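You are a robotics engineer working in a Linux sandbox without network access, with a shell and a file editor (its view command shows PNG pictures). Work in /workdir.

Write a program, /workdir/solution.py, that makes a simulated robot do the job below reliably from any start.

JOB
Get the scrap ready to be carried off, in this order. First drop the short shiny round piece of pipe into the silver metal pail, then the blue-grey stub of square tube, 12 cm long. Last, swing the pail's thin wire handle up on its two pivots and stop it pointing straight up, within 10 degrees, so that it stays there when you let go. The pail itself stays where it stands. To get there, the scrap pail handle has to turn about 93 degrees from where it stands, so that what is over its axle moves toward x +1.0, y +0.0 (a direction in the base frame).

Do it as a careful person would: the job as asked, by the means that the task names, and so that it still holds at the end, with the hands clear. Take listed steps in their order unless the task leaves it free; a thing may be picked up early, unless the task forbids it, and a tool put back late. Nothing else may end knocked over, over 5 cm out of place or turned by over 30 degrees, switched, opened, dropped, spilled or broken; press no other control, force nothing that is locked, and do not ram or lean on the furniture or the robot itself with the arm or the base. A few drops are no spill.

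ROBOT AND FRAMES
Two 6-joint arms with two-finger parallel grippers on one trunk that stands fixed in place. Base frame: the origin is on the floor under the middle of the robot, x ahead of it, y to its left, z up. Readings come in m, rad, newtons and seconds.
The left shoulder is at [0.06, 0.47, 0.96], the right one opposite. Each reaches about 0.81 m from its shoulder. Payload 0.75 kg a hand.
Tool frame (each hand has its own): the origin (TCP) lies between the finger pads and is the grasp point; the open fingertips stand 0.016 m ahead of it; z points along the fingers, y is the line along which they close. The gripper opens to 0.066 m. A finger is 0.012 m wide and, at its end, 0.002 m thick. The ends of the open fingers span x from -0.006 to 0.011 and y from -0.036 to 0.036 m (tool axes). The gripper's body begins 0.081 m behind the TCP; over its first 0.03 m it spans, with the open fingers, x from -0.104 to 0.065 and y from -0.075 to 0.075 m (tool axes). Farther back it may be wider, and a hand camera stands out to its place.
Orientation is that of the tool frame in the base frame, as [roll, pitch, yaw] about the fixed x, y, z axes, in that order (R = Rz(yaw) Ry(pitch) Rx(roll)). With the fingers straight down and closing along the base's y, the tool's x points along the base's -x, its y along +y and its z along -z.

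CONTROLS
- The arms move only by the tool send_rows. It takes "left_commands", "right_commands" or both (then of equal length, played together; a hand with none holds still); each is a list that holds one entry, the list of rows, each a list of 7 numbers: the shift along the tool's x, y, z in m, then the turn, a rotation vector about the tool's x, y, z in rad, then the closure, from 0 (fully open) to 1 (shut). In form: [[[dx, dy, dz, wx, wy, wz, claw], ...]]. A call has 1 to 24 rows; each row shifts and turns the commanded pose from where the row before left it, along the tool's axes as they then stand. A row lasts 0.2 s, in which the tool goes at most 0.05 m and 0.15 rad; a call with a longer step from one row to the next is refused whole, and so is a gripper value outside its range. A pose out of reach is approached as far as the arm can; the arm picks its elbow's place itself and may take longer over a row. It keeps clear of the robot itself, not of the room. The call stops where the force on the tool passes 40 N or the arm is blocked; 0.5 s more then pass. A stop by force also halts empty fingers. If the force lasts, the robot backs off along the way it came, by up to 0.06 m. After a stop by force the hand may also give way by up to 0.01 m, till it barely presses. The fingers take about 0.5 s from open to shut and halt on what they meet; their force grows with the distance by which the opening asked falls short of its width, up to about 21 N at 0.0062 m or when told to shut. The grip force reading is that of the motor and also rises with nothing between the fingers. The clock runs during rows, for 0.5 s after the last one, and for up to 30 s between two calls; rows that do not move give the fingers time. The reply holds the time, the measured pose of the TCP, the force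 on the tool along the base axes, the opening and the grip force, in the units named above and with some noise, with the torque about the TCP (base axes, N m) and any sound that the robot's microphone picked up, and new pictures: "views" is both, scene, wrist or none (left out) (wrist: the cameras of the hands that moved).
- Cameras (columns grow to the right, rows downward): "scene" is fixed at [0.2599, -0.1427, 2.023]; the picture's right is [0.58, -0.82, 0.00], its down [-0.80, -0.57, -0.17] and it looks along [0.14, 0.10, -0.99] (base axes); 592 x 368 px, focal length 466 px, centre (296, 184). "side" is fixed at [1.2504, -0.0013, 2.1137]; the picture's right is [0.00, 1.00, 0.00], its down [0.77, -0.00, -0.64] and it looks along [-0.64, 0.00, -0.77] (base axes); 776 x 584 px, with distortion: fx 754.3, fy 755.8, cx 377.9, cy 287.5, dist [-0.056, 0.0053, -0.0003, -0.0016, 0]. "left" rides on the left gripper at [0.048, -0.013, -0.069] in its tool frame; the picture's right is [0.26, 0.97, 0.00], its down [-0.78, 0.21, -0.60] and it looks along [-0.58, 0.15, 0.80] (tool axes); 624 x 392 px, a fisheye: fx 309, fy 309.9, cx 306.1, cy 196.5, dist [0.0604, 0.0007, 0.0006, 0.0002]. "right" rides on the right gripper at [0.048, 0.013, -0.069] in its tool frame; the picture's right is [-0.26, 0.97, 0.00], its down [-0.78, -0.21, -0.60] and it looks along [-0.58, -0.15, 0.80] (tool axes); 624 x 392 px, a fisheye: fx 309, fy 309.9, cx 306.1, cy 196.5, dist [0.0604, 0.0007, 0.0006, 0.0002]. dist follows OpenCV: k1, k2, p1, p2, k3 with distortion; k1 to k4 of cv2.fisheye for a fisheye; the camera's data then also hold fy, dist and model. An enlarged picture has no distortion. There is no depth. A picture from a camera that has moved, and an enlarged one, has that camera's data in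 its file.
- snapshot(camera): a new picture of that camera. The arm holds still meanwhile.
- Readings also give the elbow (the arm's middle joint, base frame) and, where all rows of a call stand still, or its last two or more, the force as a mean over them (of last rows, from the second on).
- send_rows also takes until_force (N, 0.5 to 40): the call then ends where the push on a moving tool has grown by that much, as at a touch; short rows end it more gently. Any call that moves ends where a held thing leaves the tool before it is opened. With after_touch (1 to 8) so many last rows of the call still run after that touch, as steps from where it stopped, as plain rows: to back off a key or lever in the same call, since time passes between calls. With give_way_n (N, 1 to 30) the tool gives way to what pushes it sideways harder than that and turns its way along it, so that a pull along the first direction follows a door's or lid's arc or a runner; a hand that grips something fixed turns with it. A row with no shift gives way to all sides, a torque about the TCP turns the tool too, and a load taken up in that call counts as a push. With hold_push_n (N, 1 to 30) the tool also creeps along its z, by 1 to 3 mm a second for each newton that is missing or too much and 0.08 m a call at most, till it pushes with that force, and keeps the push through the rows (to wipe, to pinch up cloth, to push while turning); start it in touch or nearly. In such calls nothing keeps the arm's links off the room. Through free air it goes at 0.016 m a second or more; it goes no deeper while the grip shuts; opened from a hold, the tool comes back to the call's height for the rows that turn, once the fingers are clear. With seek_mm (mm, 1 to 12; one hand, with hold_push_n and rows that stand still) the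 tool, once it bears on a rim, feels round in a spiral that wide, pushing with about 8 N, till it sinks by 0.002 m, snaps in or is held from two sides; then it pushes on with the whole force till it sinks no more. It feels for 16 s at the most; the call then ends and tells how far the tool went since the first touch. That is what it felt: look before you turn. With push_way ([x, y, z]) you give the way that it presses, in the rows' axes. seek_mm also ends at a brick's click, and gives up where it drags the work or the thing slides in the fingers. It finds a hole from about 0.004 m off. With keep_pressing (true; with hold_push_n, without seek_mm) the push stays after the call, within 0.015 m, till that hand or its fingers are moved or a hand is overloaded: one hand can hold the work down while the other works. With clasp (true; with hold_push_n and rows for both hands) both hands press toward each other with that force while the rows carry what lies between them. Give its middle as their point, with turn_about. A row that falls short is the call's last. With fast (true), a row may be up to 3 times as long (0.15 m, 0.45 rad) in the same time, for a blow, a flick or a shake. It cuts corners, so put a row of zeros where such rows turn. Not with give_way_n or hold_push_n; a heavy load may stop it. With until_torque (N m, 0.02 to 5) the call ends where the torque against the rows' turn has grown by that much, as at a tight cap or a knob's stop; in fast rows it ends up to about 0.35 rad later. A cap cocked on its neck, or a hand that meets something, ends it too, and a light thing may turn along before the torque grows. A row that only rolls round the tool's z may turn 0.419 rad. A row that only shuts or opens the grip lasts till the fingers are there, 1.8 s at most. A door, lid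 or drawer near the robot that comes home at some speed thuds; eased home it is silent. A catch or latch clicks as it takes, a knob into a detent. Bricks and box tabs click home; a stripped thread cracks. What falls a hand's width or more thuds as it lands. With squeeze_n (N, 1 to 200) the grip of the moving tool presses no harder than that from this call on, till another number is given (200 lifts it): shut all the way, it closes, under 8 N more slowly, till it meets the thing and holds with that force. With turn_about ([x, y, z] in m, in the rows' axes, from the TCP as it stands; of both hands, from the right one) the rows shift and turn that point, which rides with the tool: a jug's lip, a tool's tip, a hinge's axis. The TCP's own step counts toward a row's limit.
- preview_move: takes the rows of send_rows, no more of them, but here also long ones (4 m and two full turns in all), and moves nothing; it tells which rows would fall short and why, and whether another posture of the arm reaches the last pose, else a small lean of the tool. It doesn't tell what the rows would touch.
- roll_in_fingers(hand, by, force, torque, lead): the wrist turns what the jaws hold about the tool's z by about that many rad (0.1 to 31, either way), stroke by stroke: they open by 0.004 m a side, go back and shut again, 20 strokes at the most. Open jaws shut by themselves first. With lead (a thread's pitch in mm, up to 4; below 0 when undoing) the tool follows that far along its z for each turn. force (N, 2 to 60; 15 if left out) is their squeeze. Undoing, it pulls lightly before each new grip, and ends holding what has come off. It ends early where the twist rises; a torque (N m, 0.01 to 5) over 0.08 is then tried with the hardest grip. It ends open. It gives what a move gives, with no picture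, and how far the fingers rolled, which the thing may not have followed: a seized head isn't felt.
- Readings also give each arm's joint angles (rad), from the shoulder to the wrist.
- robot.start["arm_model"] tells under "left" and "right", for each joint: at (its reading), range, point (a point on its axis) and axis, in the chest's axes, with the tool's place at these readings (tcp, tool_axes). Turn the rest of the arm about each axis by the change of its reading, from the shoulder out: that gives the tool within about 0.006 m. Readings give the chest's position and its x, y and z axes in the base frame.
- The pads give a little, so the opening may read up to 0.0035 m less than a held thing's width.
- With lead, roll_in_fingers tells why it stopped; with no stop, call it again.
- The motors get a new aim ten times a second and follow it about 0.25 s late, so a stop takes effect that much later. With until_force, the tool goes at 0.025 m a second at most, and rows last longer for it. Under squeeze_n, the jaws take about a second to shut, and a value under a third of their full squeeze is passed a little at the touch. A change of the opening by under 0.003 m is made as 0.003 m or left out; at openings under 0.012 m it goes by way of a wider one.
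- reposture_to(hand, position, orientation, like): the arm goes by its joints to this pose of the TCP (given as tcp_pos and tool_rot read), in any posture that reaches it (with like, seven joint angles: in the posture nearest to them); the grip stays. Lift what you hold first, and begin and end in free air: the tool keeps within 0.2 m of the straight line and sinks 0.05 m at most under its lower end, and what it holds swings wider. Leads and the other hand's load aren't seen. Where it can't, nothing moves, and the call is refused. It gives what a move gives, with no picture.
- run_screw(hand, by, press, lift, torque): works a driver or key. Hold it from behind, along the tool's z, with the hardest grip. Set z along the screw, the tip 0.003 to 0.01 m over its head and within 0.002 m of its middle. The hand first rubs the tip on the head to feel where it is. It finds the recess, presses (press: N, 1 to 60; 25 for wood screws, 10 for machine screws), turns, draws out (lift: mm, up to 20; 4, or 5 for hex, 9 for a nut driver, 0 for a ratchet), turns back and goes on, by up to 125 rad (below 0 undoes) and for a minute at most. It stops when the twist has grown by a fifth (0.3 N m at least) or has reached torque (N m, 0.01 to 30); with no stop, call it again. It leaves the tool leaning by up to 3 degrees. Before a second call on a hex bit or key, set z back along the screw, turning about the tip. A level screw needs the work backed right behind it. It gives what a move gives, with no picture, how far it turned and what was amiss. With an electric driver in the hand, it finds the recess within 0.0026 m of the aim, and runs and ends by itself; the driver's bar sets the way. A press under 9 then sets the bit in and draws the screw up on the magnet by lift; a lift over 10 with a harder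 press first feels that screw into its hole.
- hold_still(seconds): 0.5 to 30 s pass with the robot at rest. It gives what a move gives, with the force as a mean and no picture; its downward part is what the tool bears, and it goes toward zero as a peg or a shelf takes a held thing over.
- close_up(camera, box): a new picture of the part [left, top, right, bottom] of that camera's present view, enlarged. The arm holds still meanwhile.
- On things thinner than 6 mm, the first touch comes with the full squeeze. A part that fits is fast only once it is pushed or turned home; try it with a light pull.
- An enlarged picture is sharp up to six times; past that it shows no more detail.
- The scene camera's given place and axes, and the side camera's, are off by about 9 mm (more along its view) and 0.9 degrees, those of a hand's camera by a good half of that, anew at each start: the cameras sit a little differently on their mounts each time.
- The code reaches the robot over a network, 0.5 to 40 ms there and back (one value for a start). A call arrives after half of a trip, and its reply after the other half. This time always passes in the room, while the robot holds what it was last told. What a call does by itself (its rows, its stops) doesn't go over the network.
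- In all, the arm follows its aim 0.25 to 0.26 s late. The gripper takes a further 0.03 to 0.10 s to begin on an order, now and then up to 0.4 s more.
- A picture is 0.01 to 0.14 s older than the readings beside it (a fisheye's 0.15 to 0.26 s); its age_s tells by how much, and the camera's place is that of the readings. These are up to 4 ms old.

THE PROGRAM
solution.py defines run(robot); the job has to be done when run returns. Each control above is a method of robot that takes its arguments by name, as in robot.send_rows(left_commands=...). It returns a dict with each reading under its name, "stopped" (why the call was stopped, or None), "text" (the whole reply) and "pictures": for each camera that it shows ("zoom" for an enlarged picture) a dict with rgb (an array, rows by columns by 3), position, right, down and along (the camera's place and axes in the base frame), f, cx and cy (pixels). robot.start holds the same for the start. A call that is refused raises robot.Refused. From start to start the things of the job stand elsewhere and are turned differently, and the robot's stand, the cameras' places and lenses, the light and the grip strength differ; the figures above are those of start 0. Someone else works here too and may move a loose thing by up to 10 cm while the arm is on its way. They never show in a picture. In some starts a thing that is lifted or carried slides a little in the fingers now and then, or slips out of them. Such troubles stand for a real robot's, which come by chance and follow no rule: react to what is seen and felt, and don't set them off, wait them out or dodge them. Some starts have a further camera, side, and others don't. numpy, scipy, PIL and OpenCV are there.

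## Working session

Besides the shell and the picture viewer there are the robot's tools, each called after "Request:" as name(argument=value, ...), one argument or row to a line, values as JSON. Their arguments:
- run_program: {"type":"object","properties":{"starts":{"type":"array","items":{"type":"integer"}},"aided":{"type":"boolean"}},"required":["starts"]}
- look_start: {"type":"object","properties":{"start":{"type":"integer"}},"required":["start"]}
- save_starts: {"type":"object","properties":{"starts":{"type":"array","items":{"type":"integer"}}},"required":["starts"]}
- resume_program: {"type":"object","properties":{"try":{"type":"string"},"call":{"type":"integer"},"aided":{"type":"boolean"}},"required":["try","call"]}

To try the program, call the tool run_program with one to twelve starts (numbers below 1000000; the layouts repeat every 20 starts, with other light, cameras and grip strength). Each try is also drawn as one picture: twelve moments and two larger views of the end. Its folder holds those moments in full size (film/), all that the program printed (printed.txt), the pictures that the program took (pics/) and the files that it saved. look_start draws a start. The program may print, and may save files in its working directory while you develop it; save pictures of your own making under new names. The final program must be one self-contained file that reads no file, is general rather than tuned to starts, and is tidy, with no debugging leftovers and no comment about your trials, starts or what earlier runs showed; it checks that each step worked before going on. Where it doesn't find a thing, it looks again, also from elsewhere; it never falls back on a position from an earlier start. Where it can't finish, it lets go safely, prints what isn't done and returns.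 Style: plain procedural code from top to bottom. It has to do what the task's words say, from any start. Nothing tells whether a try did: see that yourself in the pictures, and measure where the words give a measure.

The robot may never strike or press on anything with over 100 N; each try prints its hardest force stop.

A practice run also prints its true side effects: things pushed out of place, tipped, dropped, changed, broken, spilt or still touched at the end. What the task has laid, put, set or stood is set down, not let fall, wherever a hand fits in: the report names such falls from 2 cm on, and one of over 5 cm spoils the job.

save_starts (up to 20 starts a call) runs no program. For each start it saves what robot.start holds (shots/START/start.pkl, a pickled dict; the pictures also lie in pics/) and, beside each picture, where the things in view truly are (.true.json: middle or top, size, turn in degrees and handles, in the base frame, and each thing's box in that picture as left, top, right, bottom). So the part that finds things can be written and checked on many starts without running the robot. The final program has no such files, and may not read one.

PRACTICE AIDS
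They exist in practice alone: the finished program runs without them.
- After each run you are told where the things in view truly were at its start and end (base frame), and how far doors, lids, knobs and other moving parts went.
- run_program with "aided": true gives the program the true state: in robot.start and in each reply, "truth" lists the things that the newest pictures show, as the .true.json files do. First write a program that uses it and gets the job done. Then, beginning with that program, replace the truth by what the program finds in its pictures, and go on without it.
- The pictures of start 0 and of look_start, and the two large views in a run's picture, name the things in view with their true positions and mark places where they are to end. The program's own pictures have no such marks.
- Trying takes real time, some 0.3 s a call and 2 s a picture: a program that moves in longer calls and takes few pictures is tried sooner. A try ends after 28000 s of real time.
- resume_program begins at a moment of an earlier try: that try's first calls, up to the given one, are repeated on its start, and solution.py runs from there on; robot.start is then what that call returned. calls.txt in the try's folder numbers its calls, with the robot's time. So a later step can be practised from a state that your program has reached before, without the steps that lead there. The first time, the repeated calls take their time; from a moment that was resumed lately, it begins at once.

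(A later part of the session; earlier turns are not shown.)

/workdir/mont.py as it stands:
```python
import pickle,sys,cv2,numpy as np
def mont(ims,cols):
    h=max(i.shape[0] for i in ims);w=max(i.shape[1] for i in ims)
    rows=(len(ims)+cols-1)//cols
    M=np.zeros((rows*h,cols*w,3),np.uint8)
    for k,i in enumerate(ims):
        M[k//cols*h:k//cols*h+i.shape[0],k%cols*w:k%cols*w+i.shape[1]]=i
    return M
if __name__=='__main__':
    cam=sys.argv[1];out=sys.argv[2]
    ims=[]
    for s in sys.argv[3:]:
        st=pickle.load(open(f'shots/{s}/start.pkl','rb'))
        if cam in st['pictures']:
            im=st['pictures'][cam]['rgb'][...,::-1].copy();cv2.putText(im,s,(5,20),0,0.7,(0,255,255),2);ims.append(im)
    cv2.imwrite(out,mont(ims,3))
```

View /workdir/v/s0.png

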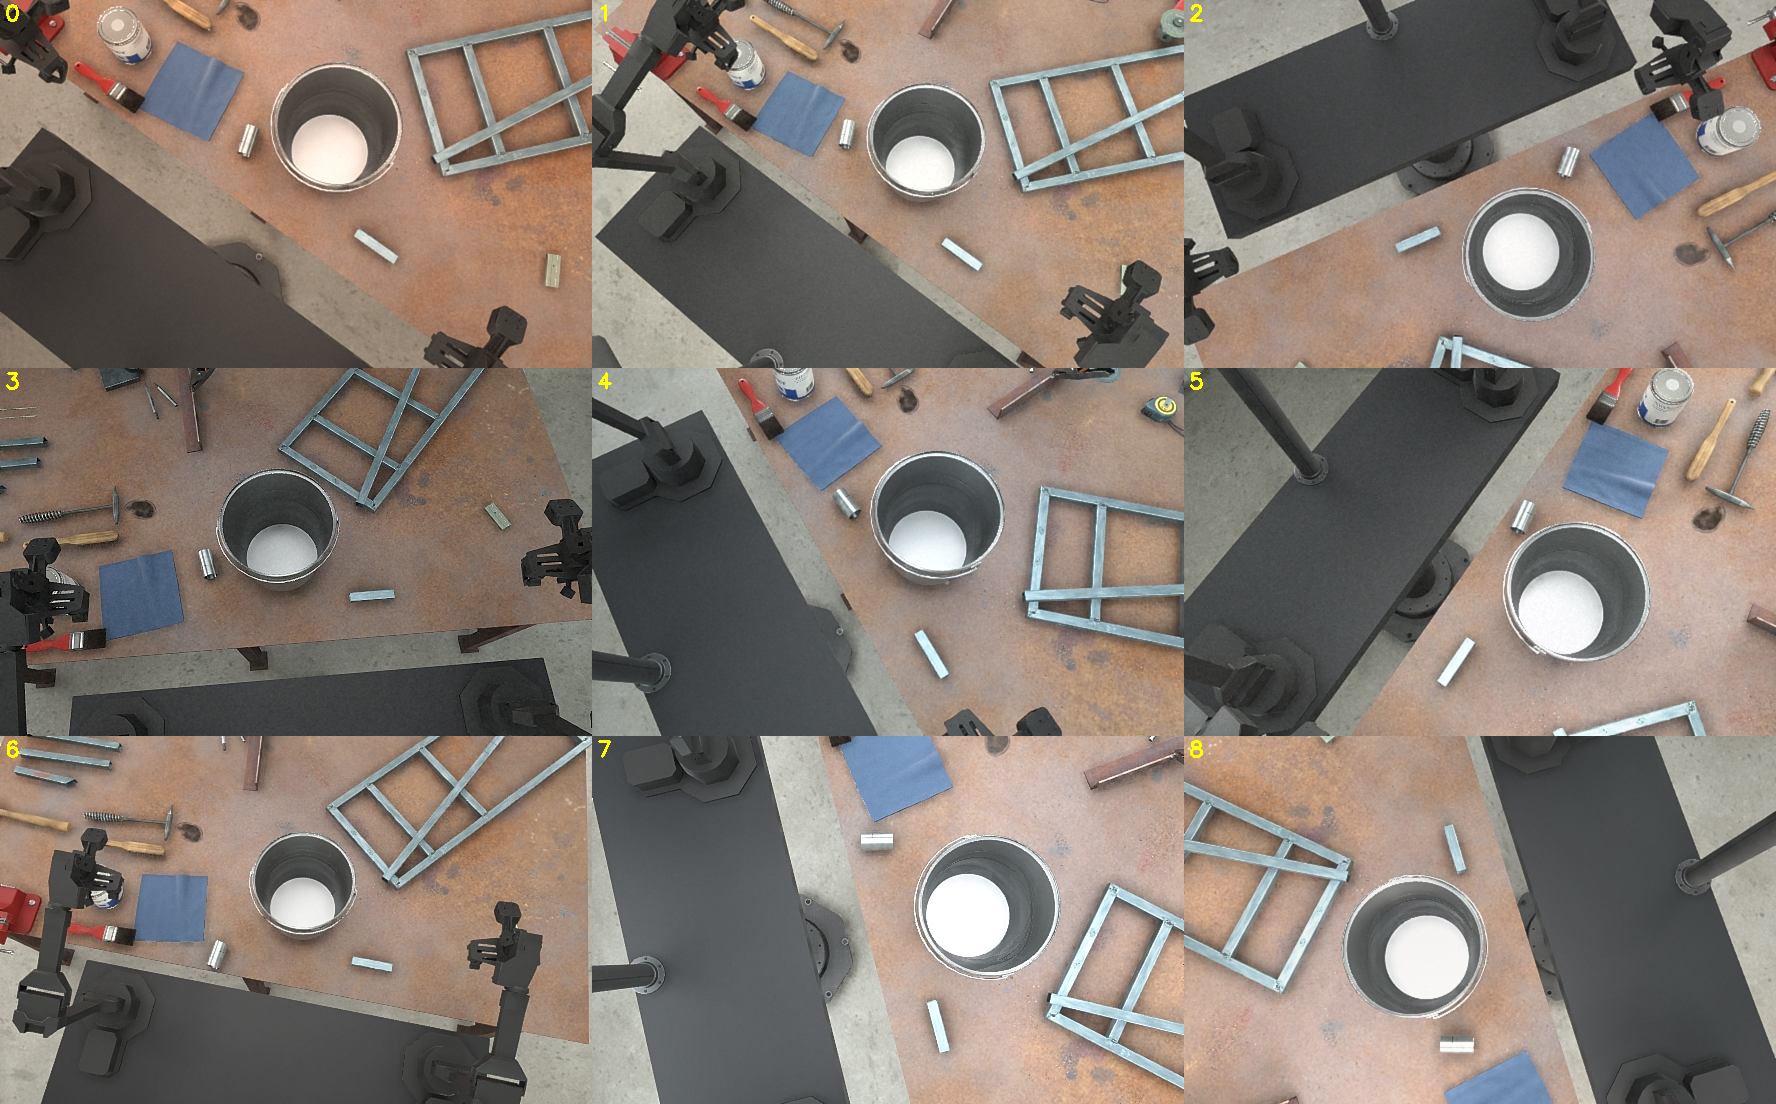

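View /workdir/v/s1.png

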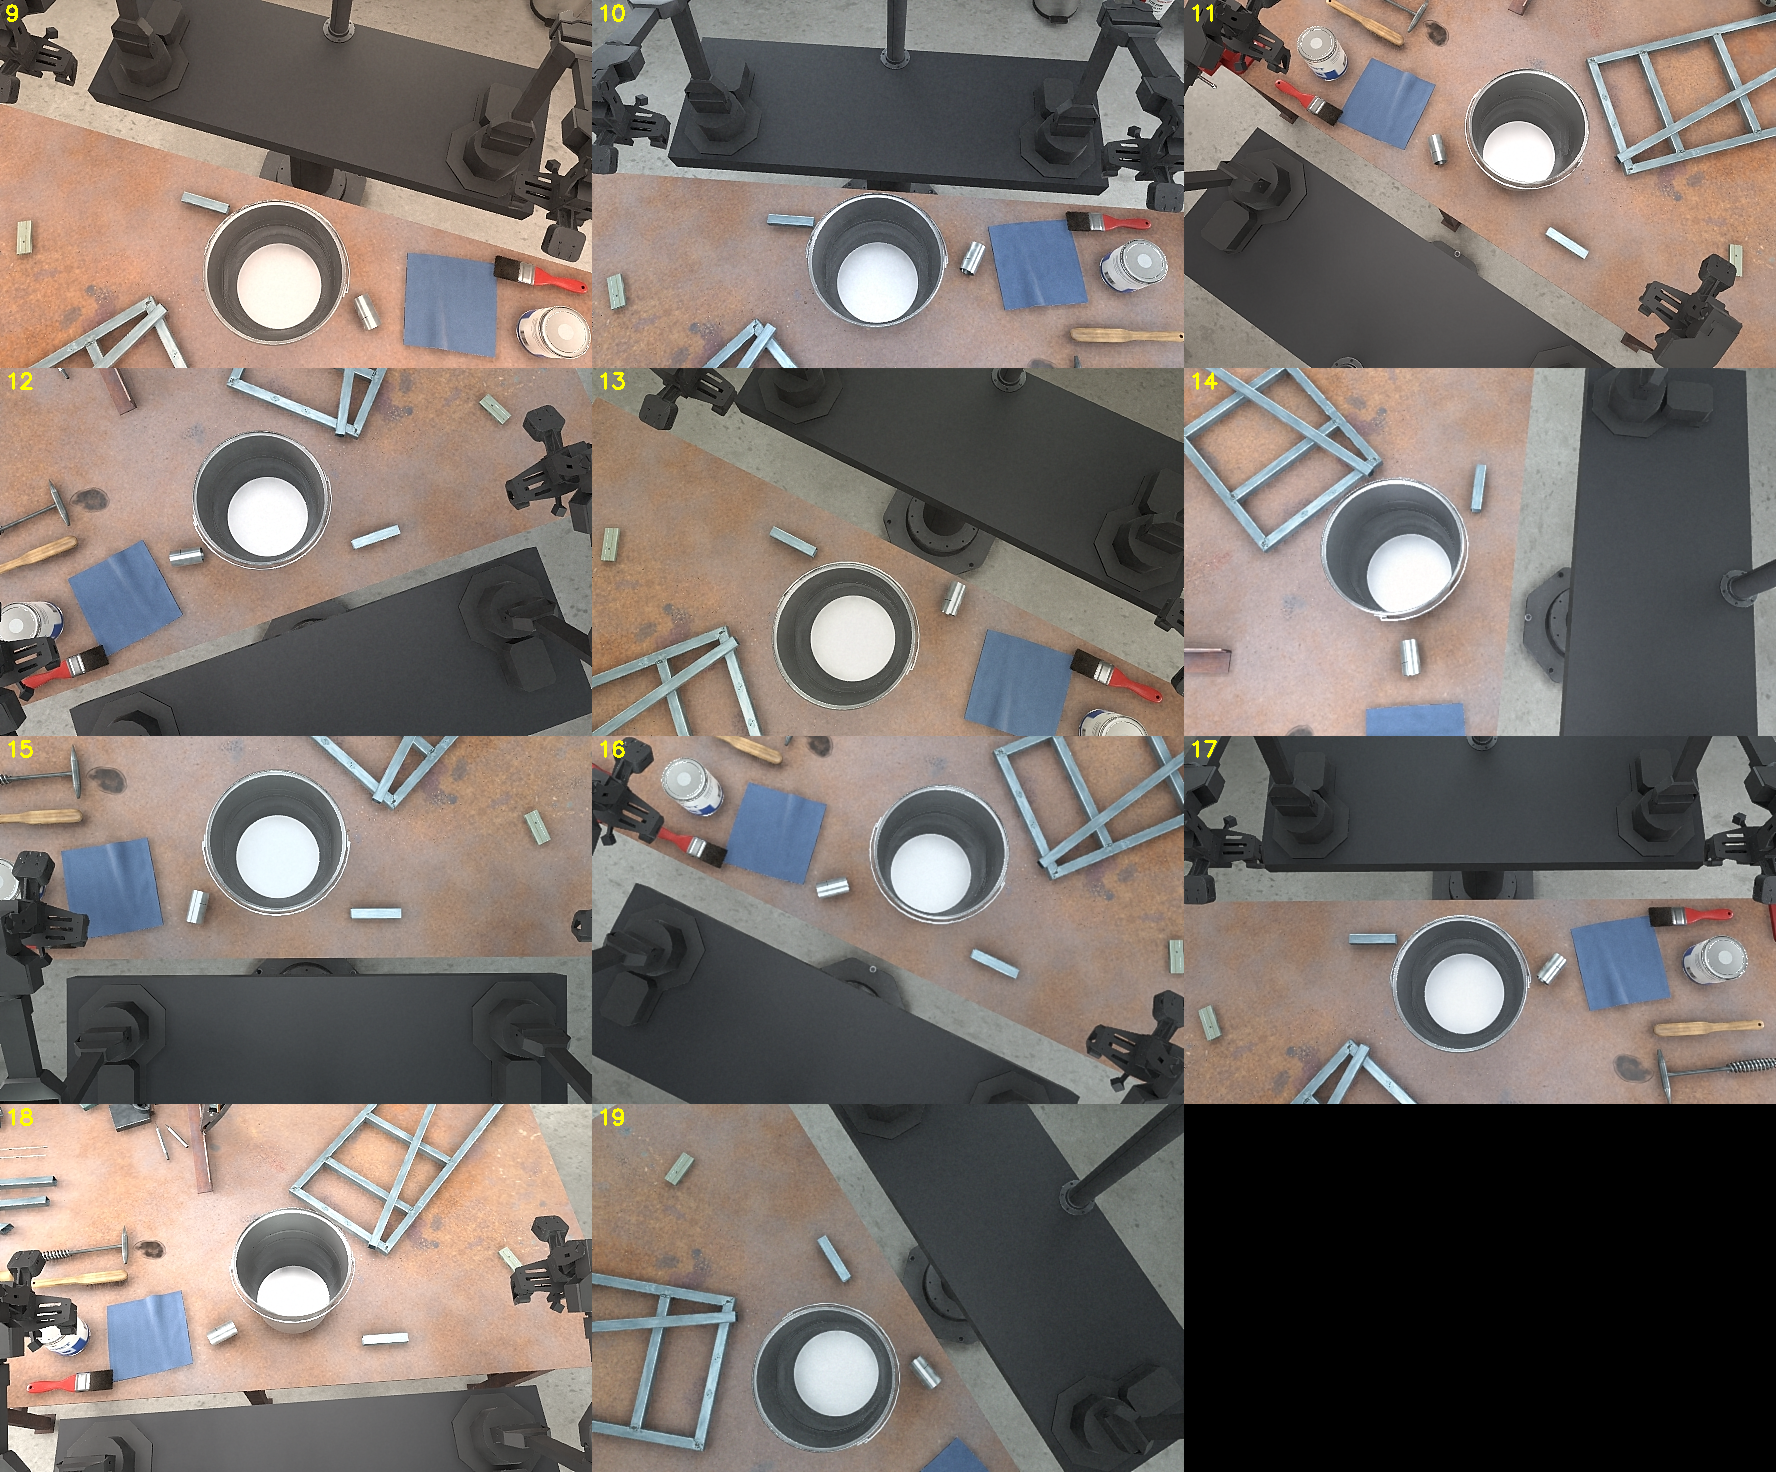

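```bash
cd /workdir; cat > solution.py <<'E'
import numpy as np
def run(robot):
    for cam,box in [('side',[240,290,460,500]),('side',[400,330,480,420]),('side',[250,330,330,420]),('scene',[260,50,420,200]),('side',[600,100,740,260]),('side',[20,100,160,260]),('scene',[220,115,280,165]),('scene',[345,220,410,270]),('left',[150,80,450,260])]:
        r=robot.close_up(camera=cam,box=box)
        z=r['pictures']['zoom']
        print(cam,box,{k:(v.shape if k=='rgb' else v) for k,v in z.items()})
    print(r['text']); print(r.keys())
    r=robot.send_rows(left_commands=[[[0,0,0,0,0,0,1]]*3],right_commands=[[[0,0,0,0,0,0,0.5]]*3],views='both')
    print(r['text']); print(r.keys())
    r=robot.preview_move(left_commands=[[[-0.6,0,0,0,0,0,1]]])
    print(r)
    print(dir(robot))
E
```

```text
(no output)
```

Request:
run_program(
  starts=[0],
)

```text
start 0: the program ran to its end; ended at 2 s after 11 calls; force stops 0; side effects: none; picture: runs/002_start0/film.png
truly, at the start (base frame, m): pipe offcut middle [0.464, 0.14, 0.821], turned -161.0 degrees; scrap pail middle [0.57, -0.05, 0.93], turned -90.0 degrees; marked tube stub middle [0.43, -0.29, 0.812], turned -90.0 degrees; scrap pail handle middle [0.477, -0.05, 1.035], turned to 93.0 degrees (shut 93.0, open -93.0); lid middle [0.5, 0.57, 0.919], turned -90.0 degrees; paint brush middle [0.37, 0.55, 0.808], turned -88.0 degrees; primer tin middle [0.5, 0.57, 0.858], turned -90.0 degrees; rag middle [0.492, 0.356, 0.804], its own corners [[0.367, 0.447, 0.802], [0.403, 0.231, 0.804], [0.618, 0.269, 0.803], [0.584, 0.479, 0.803]], 100% lying open
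truly, at the end (base frame, m): pipe offcut middle [0.464, 0.14, 0.821], turned -161.0 degrees; scrap pail middle [0.57, -0.05, 0.93], turned -90.0 degrees; marked tube stub middle [0.43, -0.29, 0.812], turned -90.0 degrees; scrap pail handle middle [0.477, -0.05, 1.035], turned to 93.0 degrees (shut 93.0, open -93.0); lid middle [0.5, 0.57, 0.919], turned -90.0 degrees; paint brush middle [0.37, 0.55, 0.808], turned -88.0 degrees; primer tin middle [0.5, 0.57, 0.858], turned -90.0 degrees; rag middle [0.492, 0.356, 0.804], its own corners [[0.367, 0.447, 0.802], [0.403, 0.231, 0.804], [0.618, 0.269, 0.803], [0.584, 0.479, 0.803]], 100% lying open
truly, parts that move: scrap pail handle turns from 93 (shut) to -93 (open) degrees: 93 at the start, 93 to 93 on the way, 93 at the end
0.1501, -0.8062]), 'f': 575.5, 'cx': 326.3, 'cy': 369.2, 'age_s': 0.258, 'rgb': (624, 624, 3)}
1.86 times; it has an f, cx and cy of its own
dict_keys(['stopped', 'text', '1.86 times; it has an f, cx and cy of its own', 'pictures'])
time: 1.7
left_tcp_pos: [0.3005, 0.4703, 1.1577]
left_tool_rot: [-3.14, -0.009, 3.14]
left_wrist_force: [0.3, 0.0, 0.9]
left_mean force: [0.74, 0.34, 0.77]
left_torque: [0.1, 0.03, -0.01]
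left_grip_width: 0.0
left_grasp_force: 14.7
left_joint angles: [-0.002, -0.335, 0.0, 1.585, 0.002, 1.901, -0.003]
left_elbow: [0.017, 0.47, 1.2629]
right_tcp_pos: [0.3003, -0.4708, 1.1582]
right_tool_rot: [-3.138, -0.005, 3.136]
right_wrist_force: [-0.6, -1.9, -0.7]
right_mean force: [-1.33, -0.58, -1.43]
right_torque: [0.09, 0.06, 0.02]
right_grip_width: 0.033
right_grasp_force: 0.0
right_joint angles: [-0.002, -0.337, 0.0, 1.585, -0.003, 1.901, 0.003]
right_elbow: [0.0171, -0.47, 1.263]
left joints allow a turn about the tool's z of: [2.967, -2.967]
right joints allow a turn about the tool's z of: [2.967, -2.967]
chest position: [-0.0, -0.0001, 0.9601]
chest axes: [[1.0, 0.0, 0.0], [0.0, 1.0, 0.0], [0.0, 0.0, 1.0]]
dict_keys(['stopped', 'text', 'time', 'left_tcp_pos', 'left_tool_rot', 'left_wrist_force', 'left_mean force', 'left_torque', 'left_grip_width', 'left_grasp_force', 'left_joint angles', 'left_elbow', 'right_tcp_pos', 'right_tool_rot', 'right_wrist_force', 'right_mean force', 'right_torque', 'right_grip_width', 'right_grasp_force', 'right_joint angles', 'right_elbow', "left joints allow a turn about the tool's z of", "right joints allow a turn about the tool's z of", 'chest position', 'chest axes', 'pictures'])
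{'stopped': None, 'text': 'left hand would fall short: row 1 (row 1: joint 5 at its end (1 is at the shoulder); short by 0.387 m and 0.0 rad; no clear posture reaches the last pose from here)', 'left hand would fall short': 'row 1 (row 1: joint 5 at its end (1 is at the shoulder); short by 0.387 m and 0.0 rad; no clear posture reaches the last pose from here)', 'pictures': {}}
['Refused', '__class__', '__delattr__', '__dict__', '__dir__', '__doc__', '__eq__', '__firstlineno__', '__format__', '__ge__', '__getattr__', '__getattribute__', '__getstate__', '__gt__', '__hash__', '__init__', '__init_subclass__', '__le__', '__lt__', '__module__', '__ne__', '__new__', '__reduce__', '__reduce_ex__', '__repr__', '__setattr__', '__sizeof__', '__static_attributes__', '__str__', '__subclasshook__', '__weakref__', '_answer', '_n', 'start']
```

```bash
cd /workdir; ls -R runs/002_start0; cat runs/002_start0/printed.txt | head -20; cat runs/002_start0/calls.txt; python3 -c "
import cv2,glob
from mont import mont
fs=sorted(glob.glob('runs/002_start0/pics/*zoom*.png'));print(fs)
cv2.imwrite('v/a.png',mont([cv2.imread(f) for f in fs[:4]],2))
cv2.imwrite('v/b.png',mont([cv2.imread(f) for f in fs[4:]],3))
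"
```

```text
runs/002_start0:
calls.txt
film
film.png
pics
printed.txt
solution.py

runs/002_start0/film:
00_0s.png
01_0s.png
02_0s.png
03_2s.png
04_2s.png
05_2s.png
06_2s.png
07_2s.png
08_2s.png
09_2s.png
10_2s.png
11_2s.png

runs/002_start0/pics:
000_left.json
000_left.png
000_right.json
000_right.png
000_scene.json
000_scene.png
000_side.json
000_side.png
001_zoom.json
001_zoom.png
002_zoom.json
002_zoom.png
003_zoom.json
003_zoom.png
004_zoom.json
004_zoom.png
005_zoom.json
005_zoom.png
006_zoom.json
006_zoom.png
007_zoom.json
007_zoom.png
008_zoom.json
008_zoom.png
009_zoom.json
009_zoom.png
010_left.json
010_left.png
010_right.json
010_right.png
010_scene.json
010_scene.png
side [240, 290, 460, 500] {'position': array([ 1.2504e+00, -1.3000e-03,  2.1137e+00]), 'right': array([7.e-04, 1.e+00, 0.e+00]), 'down': array([ 7.705e-01, -6.000e-04, -6.374e-01]), 'along': array([-6.374e-01,  5.000e-04, -7.705e-01]), 'f': 2087.7, 'cx': 465.3, 'cy': -6.9, 'age_s': 0.065, 'rgb': (584, 776, 3)}
side [400, 330, 480, 420] {'position': array([ 1.2504e+00, -1.3000e-03,  2.1137e+00]), 'right': array([7.e-04, 1.e+00, 0.e+00]), 'down': array([ 7.705e-01, -6.000e-04, -6.374e-01]), 'along': array([-6.374e-01,  5.000e-04, -7.705e-01]), 'f': 4877.3, 'cx': -14.9, 'cy': -274.5, 'age_s': 0.075, 'rgb': (584, 776, 3)}
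side [250, 330, 330, 420] {'position': array([ 1.2504e+00, -1.3000e-03,  2.1137e+00]), 'right': array([7.e-04, 1.e+00, 0.e+00]), 'down': array([ 7.705e-01, -6.000e-04, -6.374e-01]), 'along': array([-6.374e-01,  5.000e-04, -7.705e-01]), 'f': 4881.9, 'cx': 957.7, 'cy': -274.8, 'age_s': 0.095, 'rgb': (584, 776, 3)}
scene [260, 50, 420, 200] {'position': array([ 0.2599, -0.1427,  2.023 ]), 'right': array([ 0.5781, -0.816 ,  0.    ]), 'down': array([-0.8041, -0.5697, -0.1698]), 'along': array([ 0.1385,  0.0981, -0.9855]), 'f': 1144.2, 'cx': 188.1, 'cy': 328.7, 'age_s': 0.11, 'rgb': (368, 592, 3)}
side [600, 100, 740, 260] {'position': array([ 1.2504e+00, -1.3000e-03,  2.1137e+00]), 'right': array([7.e-04, 1.e+00, 0.e+00]), 'down': array([ 7.705e-01, -6.000e-04, -6.374e-01]), 'along': array([-6.374e-01,  5.000e-04, -7.705e-01]), 'f': 2702.8, 'cx': -673.8, 'cy': 682.4, 'age_s': 0.058, 'rgb': (584, 776, 3)}
side [20, 100, 160, 260] {'position': array([ 1.2504e+00, -1.3000e-03,  2.1137e+00]), 'right': array([7.e-04, 1.e+00, 0.e+00]), 'down': array([ 7.705e-01, -6.000e-04, -6.374e-01]), 'along': array([-6.374e-01,  5.000e-04, -7.705e-01]), 'f': 2712.7, 'cx': 1433.3, 'cy': 682.5, 'age_s': 0.068, 'rgb': (584, 776, 3)}
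scene [220, 115, 280, 165] {'position': array([ 0.2599, -0.1427,  2.023 ]), 'right': array([ 0.5781, -0.816 ,  0.    ]), 'down': array([-0.8041, -0.5697, -0.1698]), 'along': array([ 0.1385,  0.0981, -0.9855]), 'f': 3432.7, 'cx': 634.6, 'cy': 507.8, 'age_s': 0.074, 'rgb': (368, 592, 3)}
scene [345, 220, 410, 270] {'position': array([ 0.2599, -0.1427,  2.023 ]), 'right': array([ 0.5781, -0.816 ,  0.    ]), 'down': array([-0.8041, -0.5697, -0.1698]), 'along': array([ 0.1385,  0.0981, -0.9855]), 'f': 3432.7, 'cx': -303.8, 'cy': -265.0, 'age_s': 0.084, 'rgb': (368, 592, 3)}
left [150, 80, 450, 260] {'position': array([0.2526, 0.4575, 1.2279]), 'right': array([-2.539e-01,  9.672e-01, -1.000e-04]), 'down': array([0.7798, 0.2047, 0.5916]), 'along': array([ 0.5722,  0.1501, -0.8062]), 'f': 575.5, 'cx': 326.3, 'cy': 369.2, 'age_s': 0.258, 'rgb': (624, 624, 3)}
1.86 times; it has an f, cx and cy of its own
dict_keys(['stopped', 'text', '1.86 times; it has an f, cx and cy of its own', 'pictures'])
time: 1.7
left_tcp_pos: [0.3005, 0.4703, 1.1577]
left_tool_rot: [-3.14, -0.009, 3.14]
left_wrist_force: [0.3, 0.0, 0.9]
left_mean force: [0.74, 0.34, 0.77]
left_torque: [0.1, 0.03, -0.01]
left_grip_width: 0.0
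left_grasp_force: 14.7
left_joint angles: [-0.002, -0.335, 0.0, 1.585, 0.002, 1.901, -0.003]
1 0.0 s close_up
2 0.1 s close_up
3 0.1 s close_up
4 0.1 s close_up
5 0.1 s close_up
6 0.1 s close_up
7 0.1 s close_up
8 0.1 s close_up
9 0.1 s close_up
10 1.7 s send_rows
11 1.7 s preview_move
['runs/002_start0/pics/001_zoom.png', 'runs/002_start0/pics/002_zoom.png', 'runs/002_start0/pics/003_zoom.png', 'runs/002_start0/pics/004_zoom.png', 'runs/002_start0/pics/005_zoom.png', 'runs/002_start0/pics/006_zoom.png', 'runs/002_start0/pics/007_zoom.png', 'runs/002_start0/pics/008_zoom.png', 'runs/002_start0/pics/009_zoom.png']
```

View /workdir/v/a.png

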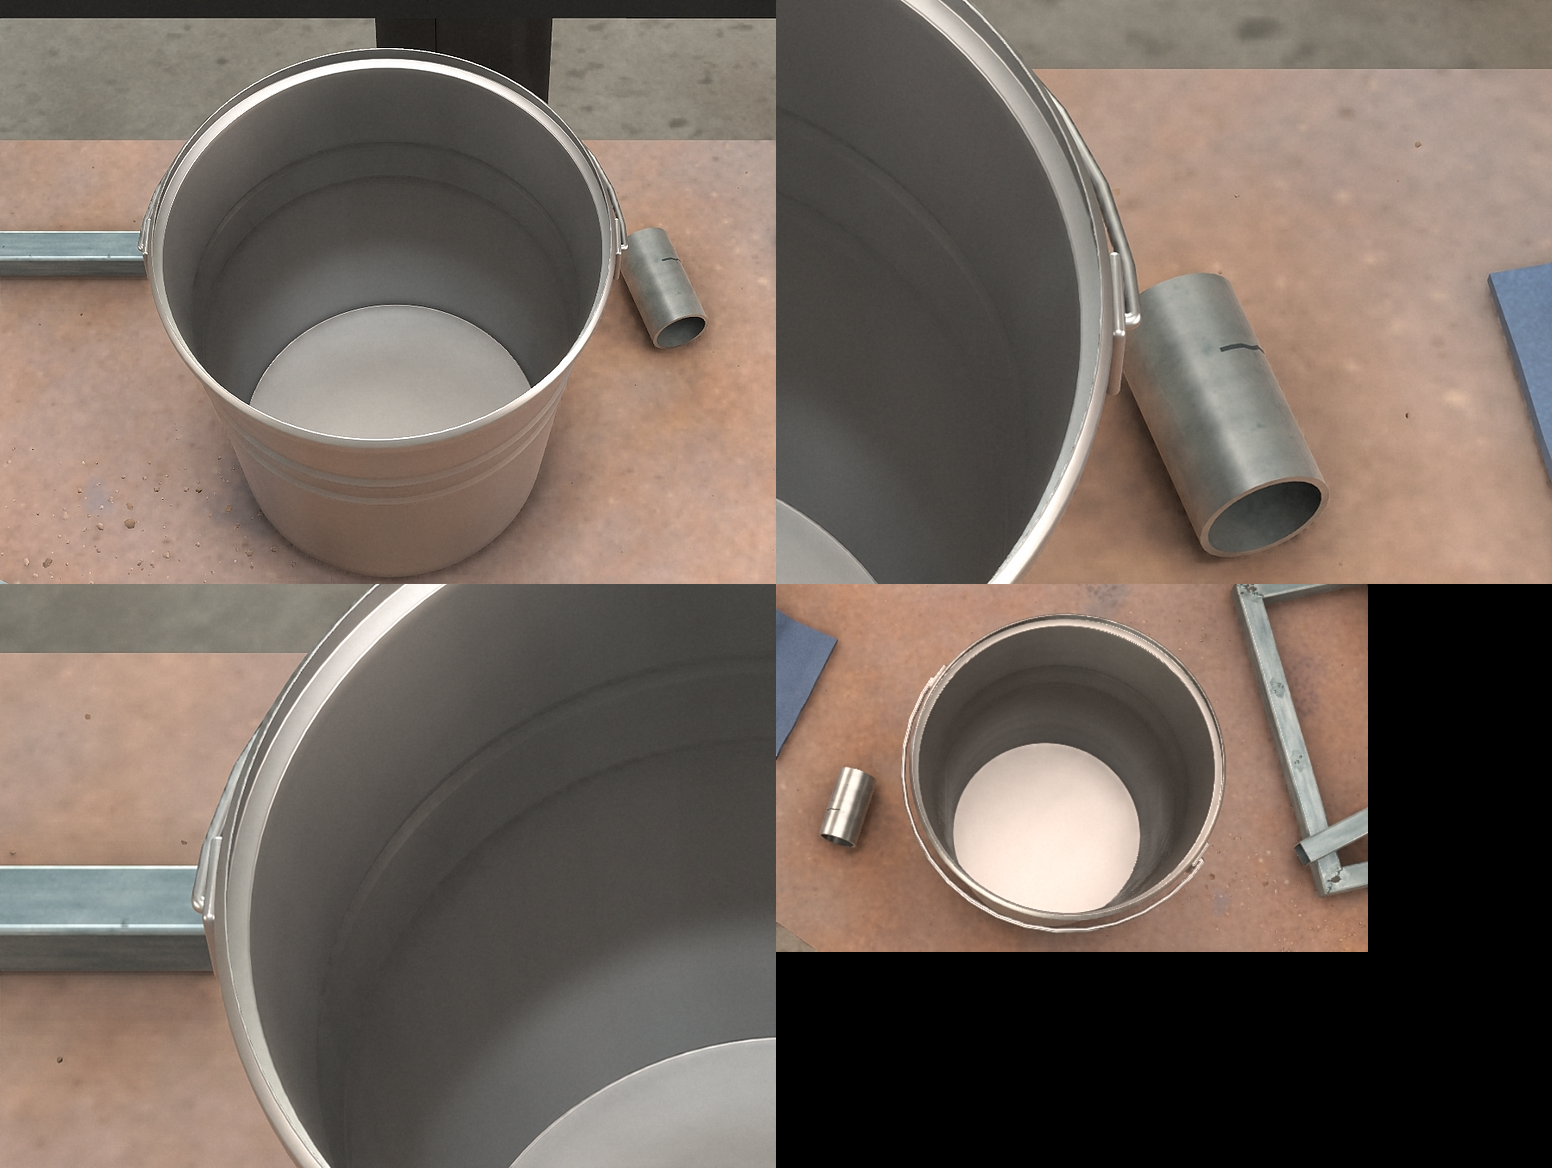

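View /workdir/v/b.png

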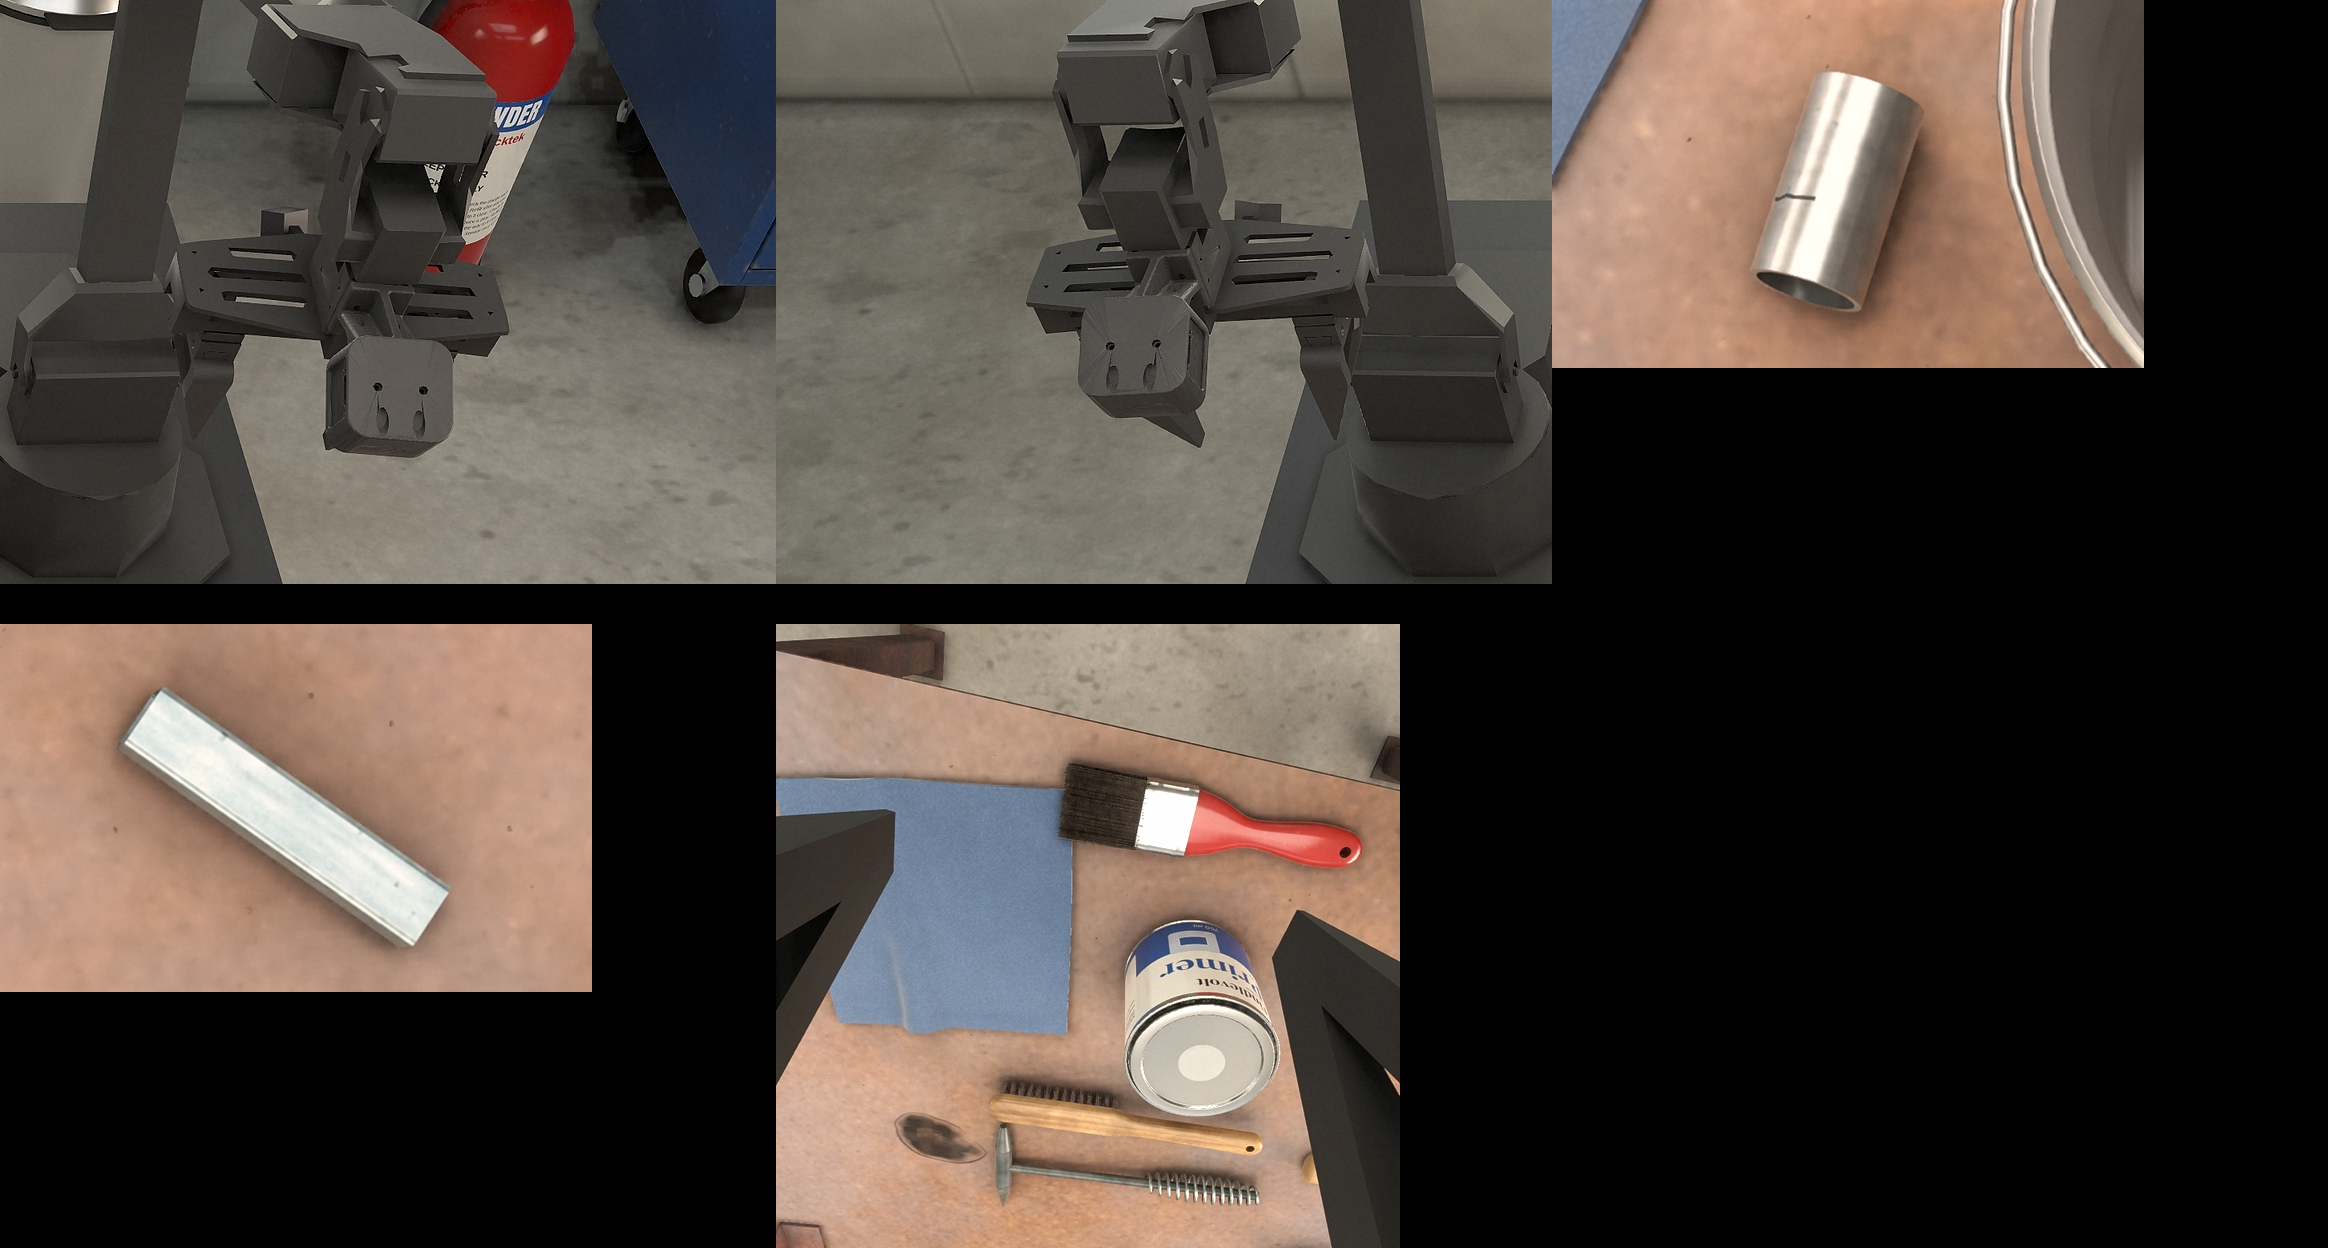

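```bash
cd /workdir; cat > lib0.py <<'E'
import numpy as np, cv2, pickle
from scipy.spatial.transform import Rotation as Rot
np.set_printoptions(precision=4,suppress=True,linewidth=200)
def unit(v):
    v=np.asarray(v,float); return v/np.linalg.norm(v,axis=-1,keepdims=True)
def rv(v): return Rot.from_rotvec(v).as_matrix()
def lg(R): return Rot.from_matrix(R).as_rotvec()
def frame(z,y):
    z=unit(z); y=np.asarray(y,float); y=unit(y-z*(y@z)); return np.column_stack([np.cross(y,z),y,z])
def pose(r,h): return np.array(r[h+'_tcp_pos']),Rot.from_euler('xyz',r[h+'_tool_rot']).as_matrix()
def camR(c): return np.column_stack([c['right'],c['down'],c['along']])
def project(c,P):
    q=(np.asarray(P,float)-c['position'])@camR(c)
    m=c.get('model')
    if m=='fisheye':
        r=np.hypot(q[...,0],q[...,1])+1e-12; th=np.arctan2(r,q[...,2]); k=c['dist']; t2=th*th
        s=th*(1+t2*(k[0]+t2*(k[1]+t2*(k[2]+t2*k[3]))))/r
        x,y=q[...,0]*s,q[...,1]*s
    else:
        x,y=q[...,0]/q[...,2],q[...,1]/q[...,2]
        if m=='radial':
            k1,k2,p1,p2,k3=c['dist']; r2=x*x+y*y; g=1+r2*(k1+r2*(k2+r2*k3))
            x,y=x*g+2*p1*x*y+p2*(r2+2*x*x),y*g+p1*(r2+2*y*y)+2*p2*x*y
    return np.stack([c['cx']+c['f']*x,c['cy']+c.get('fy',c['f'])*y],-1)
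def rays(c,uv):
    uv=np.asarray(uv,float); x=(uv[...,0]-c['cx'])/c['f']; y=(uv[...,1]-c['cy'])/c.get('fy',c['f'])
    m=c.get('model')
    if m=='fisheye':
        rd=np.hypot(x,y)+1e-12; th=rd.copy(); k=c['dist']
        for _ in range(12):
            t2=th*th; th=rd/(1+t2*(k[0]+t2*(k[1]+t2*(k[2]+t2*k[3]))))
        d=np.stack([x/rd*np.sin(th),y/rd*np.sin(th),np.cos(th)],-1)
    else:
        if m=='radial':
            k1,k2,p1,p2,k3=c['dist']; x0,y0=x,y
            for _ in range(8):
                r2=x*x+y*y; g=1+r2*(k1+r2*(k2+r2*k3))
                x,y=(x0-2*p1*x*y-p2*(r2+2*x*x))/g,(y0-p1*(r2+2*y*y)-2*p2*x*y)/g
        d=unit(np.stack([x,y,np.ones_like(x)],-1))
    return d@camR(c).T
def onplane(c,uv,z):
    d=rays(c,uv); return c['position']+d*((z-c['position'][2])/d[...,2])[...,None]
def fk(m,q):
    R=np.eye(3); t=np.zeros(3); pts=[];axs=[]
    for i in range(7):
        a=np.array(m['axis'][i]);p=np.array(m['point'][i])
        pts.append(R@p+t+[0,0,.96]);axs.append(R@a)
        Ri=rv(a*(q[i]-m['at'][i])); t=t+R@(p-Ri@p); R=R@Ri
    return R@np.array(m['tcp'])+t+[0,0,.96],R@np.array(m['tool_axes']).T,np.array(pts),np.array(axs)
def ik(m,p,R,q):
    q=np.array(q,float); lo,hi=np.array(m['range']).T
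    for _ in range(100):
        P,Q,pts,axs=fk(m,q)
        e=np.r_[p-P,.2*lg(R@Q.T)]
        if np.linalg.norm(e)<2e-4: break
        J=np.vstack([np.cross(axs,P-pts).T,.2*axs.T])
        dq=J.T@np.linalg.solve(J@J.T+1e-4*np.eye(6),e)
        q=np.clip(q+dq/max(1,abs(dq).max()/.3),lo,hi)
    return q,np.linalg.norm(e)
CMD={};LAST={};CLAW={'left':0,'right':0}
def init(robot):
    LAST['r']=robot.start
    for h in('left','right'): CMD[h]=pose(robot.start,h)
def goto(robot,h,p,R,claw=None,step=.03,turn=.12,rest=1,**kw):
    if claw is not None: CLAW[h]=claw
    p0,R0=CMD[h]; p=np.array(p,float); w=lg(R0.T@R)
    n=int(max(1,np.ceil(np.linalg.norm(p-p0)/step),np.ceil(np.linalg.norm(w)/turn)))
    rows=[]
    for i in range(n):
        Ri=R0@rv(w*i/n); rows.append([*map(float,Ri.T@(p-p0)/n),*map(float,w/n),CLAW[h]])
    rows+=[[0,0,0,0,0,0,CLAW[h]]]*rest
    for i in range(0,len(rows),24):
        k=dict(kw)
        if i+24<len(rows): k.pop('views',None)
        r=robot.send_rows(**{h+'_commands':[rows[i:i+24]]},**k)
        if r['stopped']: print('STOP',r['stopped']); CMD[h]=pose(r,h); LAST['r']=r; return r
    CMD[h]=(p,R); LAST['r']=r
    P,Q=pose(r,h)
    print(h,'t',r['time'],'cmd',p,'err mm',(P-p)*1000,'deg',np.degrees(lg(Q@R.T)).round(2),'F',r[h+'_wrist_force'],'w',r[h+'_grip_width'],r[h+'_grasp_force'],'q',r[h+'_joint angles'])
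    return r
LOG=[]
def keep(tag,r):
    LOG.append((tag,r)); 
def save():
    pickle.dump(LOG,open('log.pkl','wb'))
E
cat > e1.py <<'E'
def run(robot):
    init(robot); keep('start',robot.start)
    h='right'; c=np.array([.57,-.05])
    D=frame([0,0,-1],[0,1,0])
    r=goto(robot,h,[.40,-.33,1.0],D,views='wrist'); keep('a',r)
    r=goto(robot,h,[.40,-.33,1.0],D)
    r=goto(robot,h,[.40,-.33,1.0],D)
    for k in range(1,5): r=goto(robot,h,[.40,-.33,1.0+.002*k],D)
    for k in range(1,5): r=goto(robot,h,[.40+.002*k,-.33,1.008],D)
    for k in range(1,5): r=goto(robot,h,[.408,-.33+.002*k,1.008],D)
    r=goto(robot,h,[.35,-.33,1.15],D,views='wrist'); keep('b',r)
    H=frame([1,0,0],[0,1,0])
    r=goto(robot,h,[.35,-.15,1.15],frame([1,0,-1],[0,1,0]),views='wrist'); keep('c',r)
    r=goto(robot,h,[.36,-.05,1.10],H,views='wrist'); keep('d',r)
    r=goto(robot,h,[.39,-.05,1.04],H,views='both'); keep('e',r)
    keep('side',robot.close_up(camera='side',box=[200,150,500,400]))
    V=frame([1,0,0],[0,0,1])
    r=goto(robot,h,[.39,-.05,1.04],V,views='both'); keep('f',r)
    keep('side',robot.close_up(camera='side',box=[200,150,500,400]))
    r=goto(robot,h,[.39,-.05,1.06],V,views='wrist'); keep('g',r)
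    save()
E
cat lib0.py e1.py > solution.py
```

```text
(no output)
```

Request:
run_program(
  starts=[0],
)

```text
start 0: the program ran to its end; ended at 26 s after 23 calls; force stops 0; side effects: none; picture: runs/003_start0/film.png
truly, at the start (base frame, m): pipe offcut middle [0.464, 0.14, 0.821], turned -161.0 degrees; scrap pail middle [0.57, -0.05, 0.93], turned -90.0 degrees; marked tube stub middle [0.43, -0.29, 0.812], turned -90.0 degrees; scrap pail handle middle [0.477, -0.05, 1.035], turned to 93.0 degrees (shut 93.0, open -93.0); lid middle [0.5, 0.57, 0.919], turned -90.0 degrees; paint brush middle [0.37, 0.55, 0.808], turned -88.0 degrees; primer tin middle [0.5, 0.57, 0.858], turned -90.0 degrees; rag middle [0.492, 0.356, 0.804], its own corners [[0.367, 0.447, 0.802], [0.403, 0.231, 0.804], [0.618, 0.269, 0.803], [0.584, 0.479, 0.803]], 100% lying open
truly, at the end (base frame, m): pipe offcut middle [0.464, 0.14, 0.821], turned -161.0 degrees; scrap pail middle [0.57, -0.05, 0.93], turned -90.0 degrees; marked tube stub middle [0.43, -0.29, 0.812], turned -90.0 degrees; scrap pail handle middle [0.477, -0.05, 1.035], turned to 93.0 degrees (shut 93.0, open -93.0); lid middle [0.5, 0.57, 0.919], turned -90.0 degrees; paint brush middle [0.37, 0.55, 0.808], turned -88.0 degrees; primer tin middle [0.5, 0.57, 0.858], turned -90.0 degrees; rag middle [0.492, 0.356, 0.804], its own corners [[0.367, 0.447, 0.802], [0.403, 0.231, 0.804], [0.618, 0.269, 0.803], [0.584, 0.479, 0.803]], 100% lying open
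truly, parts that move: scrap pail handle turns from 93 (shut) to -93 (open) degrees: 93 at the start, 93 to 93 on the way, 93 at the end
 deg [-0.49  0.17 -0.09] F [-11.9, -4.2, -6.4] w 0.066 0.0 q [0.391, 0.044, 0.0, 1.702, -0.007, 1.403, 0.393]
right t 8.8 cmd [ 0.402 -0.33   1.008] err mm [-1.2 -1.1 -1.4] deg [-0.38  0.   -0.09] F [-12.8, -5.3, -7.0] w 0.066 0.2 q [0.391, 0.044, 0.0, 1.696, -0.007, 1.403, 0.393]
right t 9.7 cmd [ 0.404 -0.33   1.008] err mm [-1.4 -0.2 -0.1] deg [-0.38 -0.17 -0.09] F [-15.0, -4.8, -6.9] w 0.066 0.1 q [0.391, 0.049, 0.0, 1.686, -0.007, 1.407, 0.393]
right t 10.6 cmd [ 0.406 -0.33   1.008] err mm [-2.1  0.  -0.7] deg [-0.38 -0.11 -0.09] F [-14.1, -4.9, -6.4] w 0.066 0.0 q [0.391, 0.054, 0.0, 1.682, -0.007, 1.407, 0.393]
right t 11.5 cmd [ 0.408 -0.33   1.008] err mm [-1.7  0.  -1. ] deg [-0.38 -0.11 -0.09] F [-14.6, -4.7, -6.1] w 0.066 0.0 q [0.387, 0.061, 0.0, 1.674, -0.007, 1.408, 0.389]
right t 12.4 cmd [ 0.408 -0.328  1.008] err mm [-0.7 -1.6 -0.8] deg [-0.38 -0.11 -0.09] F [-13.8, -5.4, -6.1] w 0.066 0.0 q [0.387, 0.063, 0.0, 1.67, -0.007, 1.408, 0.389]
right t 13.3 cmd [ 0.408 -0.326  1.008] err mm [-1.  -2.5 -0.8] deg [-0.38 -0.11 -0.21] F [-13.8, -6.6, -6.1] w 0.066 0.0 q [0.391, 0.065, 0.0, 1.669, -0.007, 1.41, 0.394]
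right t 14.2 cmd [ 0.408 -0.324  1.008] err mm [-0.3 -2.2 -0.4] deg [-0.38 -0.11 -0.21] F [-14.1, -6.5, -5.8] w 0.066 0.0 q [0.396, 0.07, 0.0, 1.662, -0.007, 1.412, 0.4]
right t 15.1 cmd [ 0.408 -0.322  1.008] err mm [-0.6 -2.3 -0.4] deg [-0.38 -0.11 -0.21] F [-14.9, -7.6, -6.2] w 0.066 0.1 q [0.401, 0.072, 0.0, 1.658, -0.007, 1.412, 0.405]
right t 17.1 cmd [ 0.35 -0.33  1.15] err mm [  3.5   0.7 -10.5] deg [-1.12  1.43 -0.19] F [0.3, 0.0, -9.8] w 0.066 0.0 q [0.45, -0.059, 0.0, 1.372, -0.007, 1.859, 0.452]
right t 19.2 cmd [ 0.35 -0.15  1.15] err mm [-1.1 -0.8  1.2] deg [-0.51  0.14 -0.07] F [-1.6, -4.7, 1.0] w 0.066 0.1 q [1.14, -0.016, 0.0, 1.48, -0.719, 1.356, 1.178]
right t 21.3 cmd [ 0.36 -0.05  1.1 ] err mm [ 0.5 -0.7 -2.8] deg [-0.65  0.2  -0.  ] F [-1.7, -10.2, 1.2] w 0.066 0.0 q [1.335, 0.347, 0.0, 1.649, -1.665, 1.354, 1.993]
right t 22.6 cmd [ 0.39 -0.05  1.04] err mm [-0.5  0.5  1.5] deg [-0.11 -0.19 -0.11] F [-0.3, 4.5, 5.2] w 0.066 0.1 q [1.271, 0.463, 0.0, 1.676, -1.737, 1.321, 2.155]
right t 24.9 cmd [ 0.39 -0.05  1.04] err mm [ 0.  1. -1.] deg [-38.73  -0.14  -0.14] F [-3.0, -8.0, 2.4] w 0.066 0.1 q [1.271, 0.468, 0.0, 1.676, -1.738, 1.321, 3.058]
right t 25.9 cmd [ 0.39 -0.05  1.06] err mm [ 0.8  9.5 -5.3] deg [-38.5   -0.04  -0.41] F [-4.1, -17.5, 0.5] w 0.066 0.1 q [1.276, 0.468, 0.0, 1.613, -1.717, 1.319, 2.998]
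```

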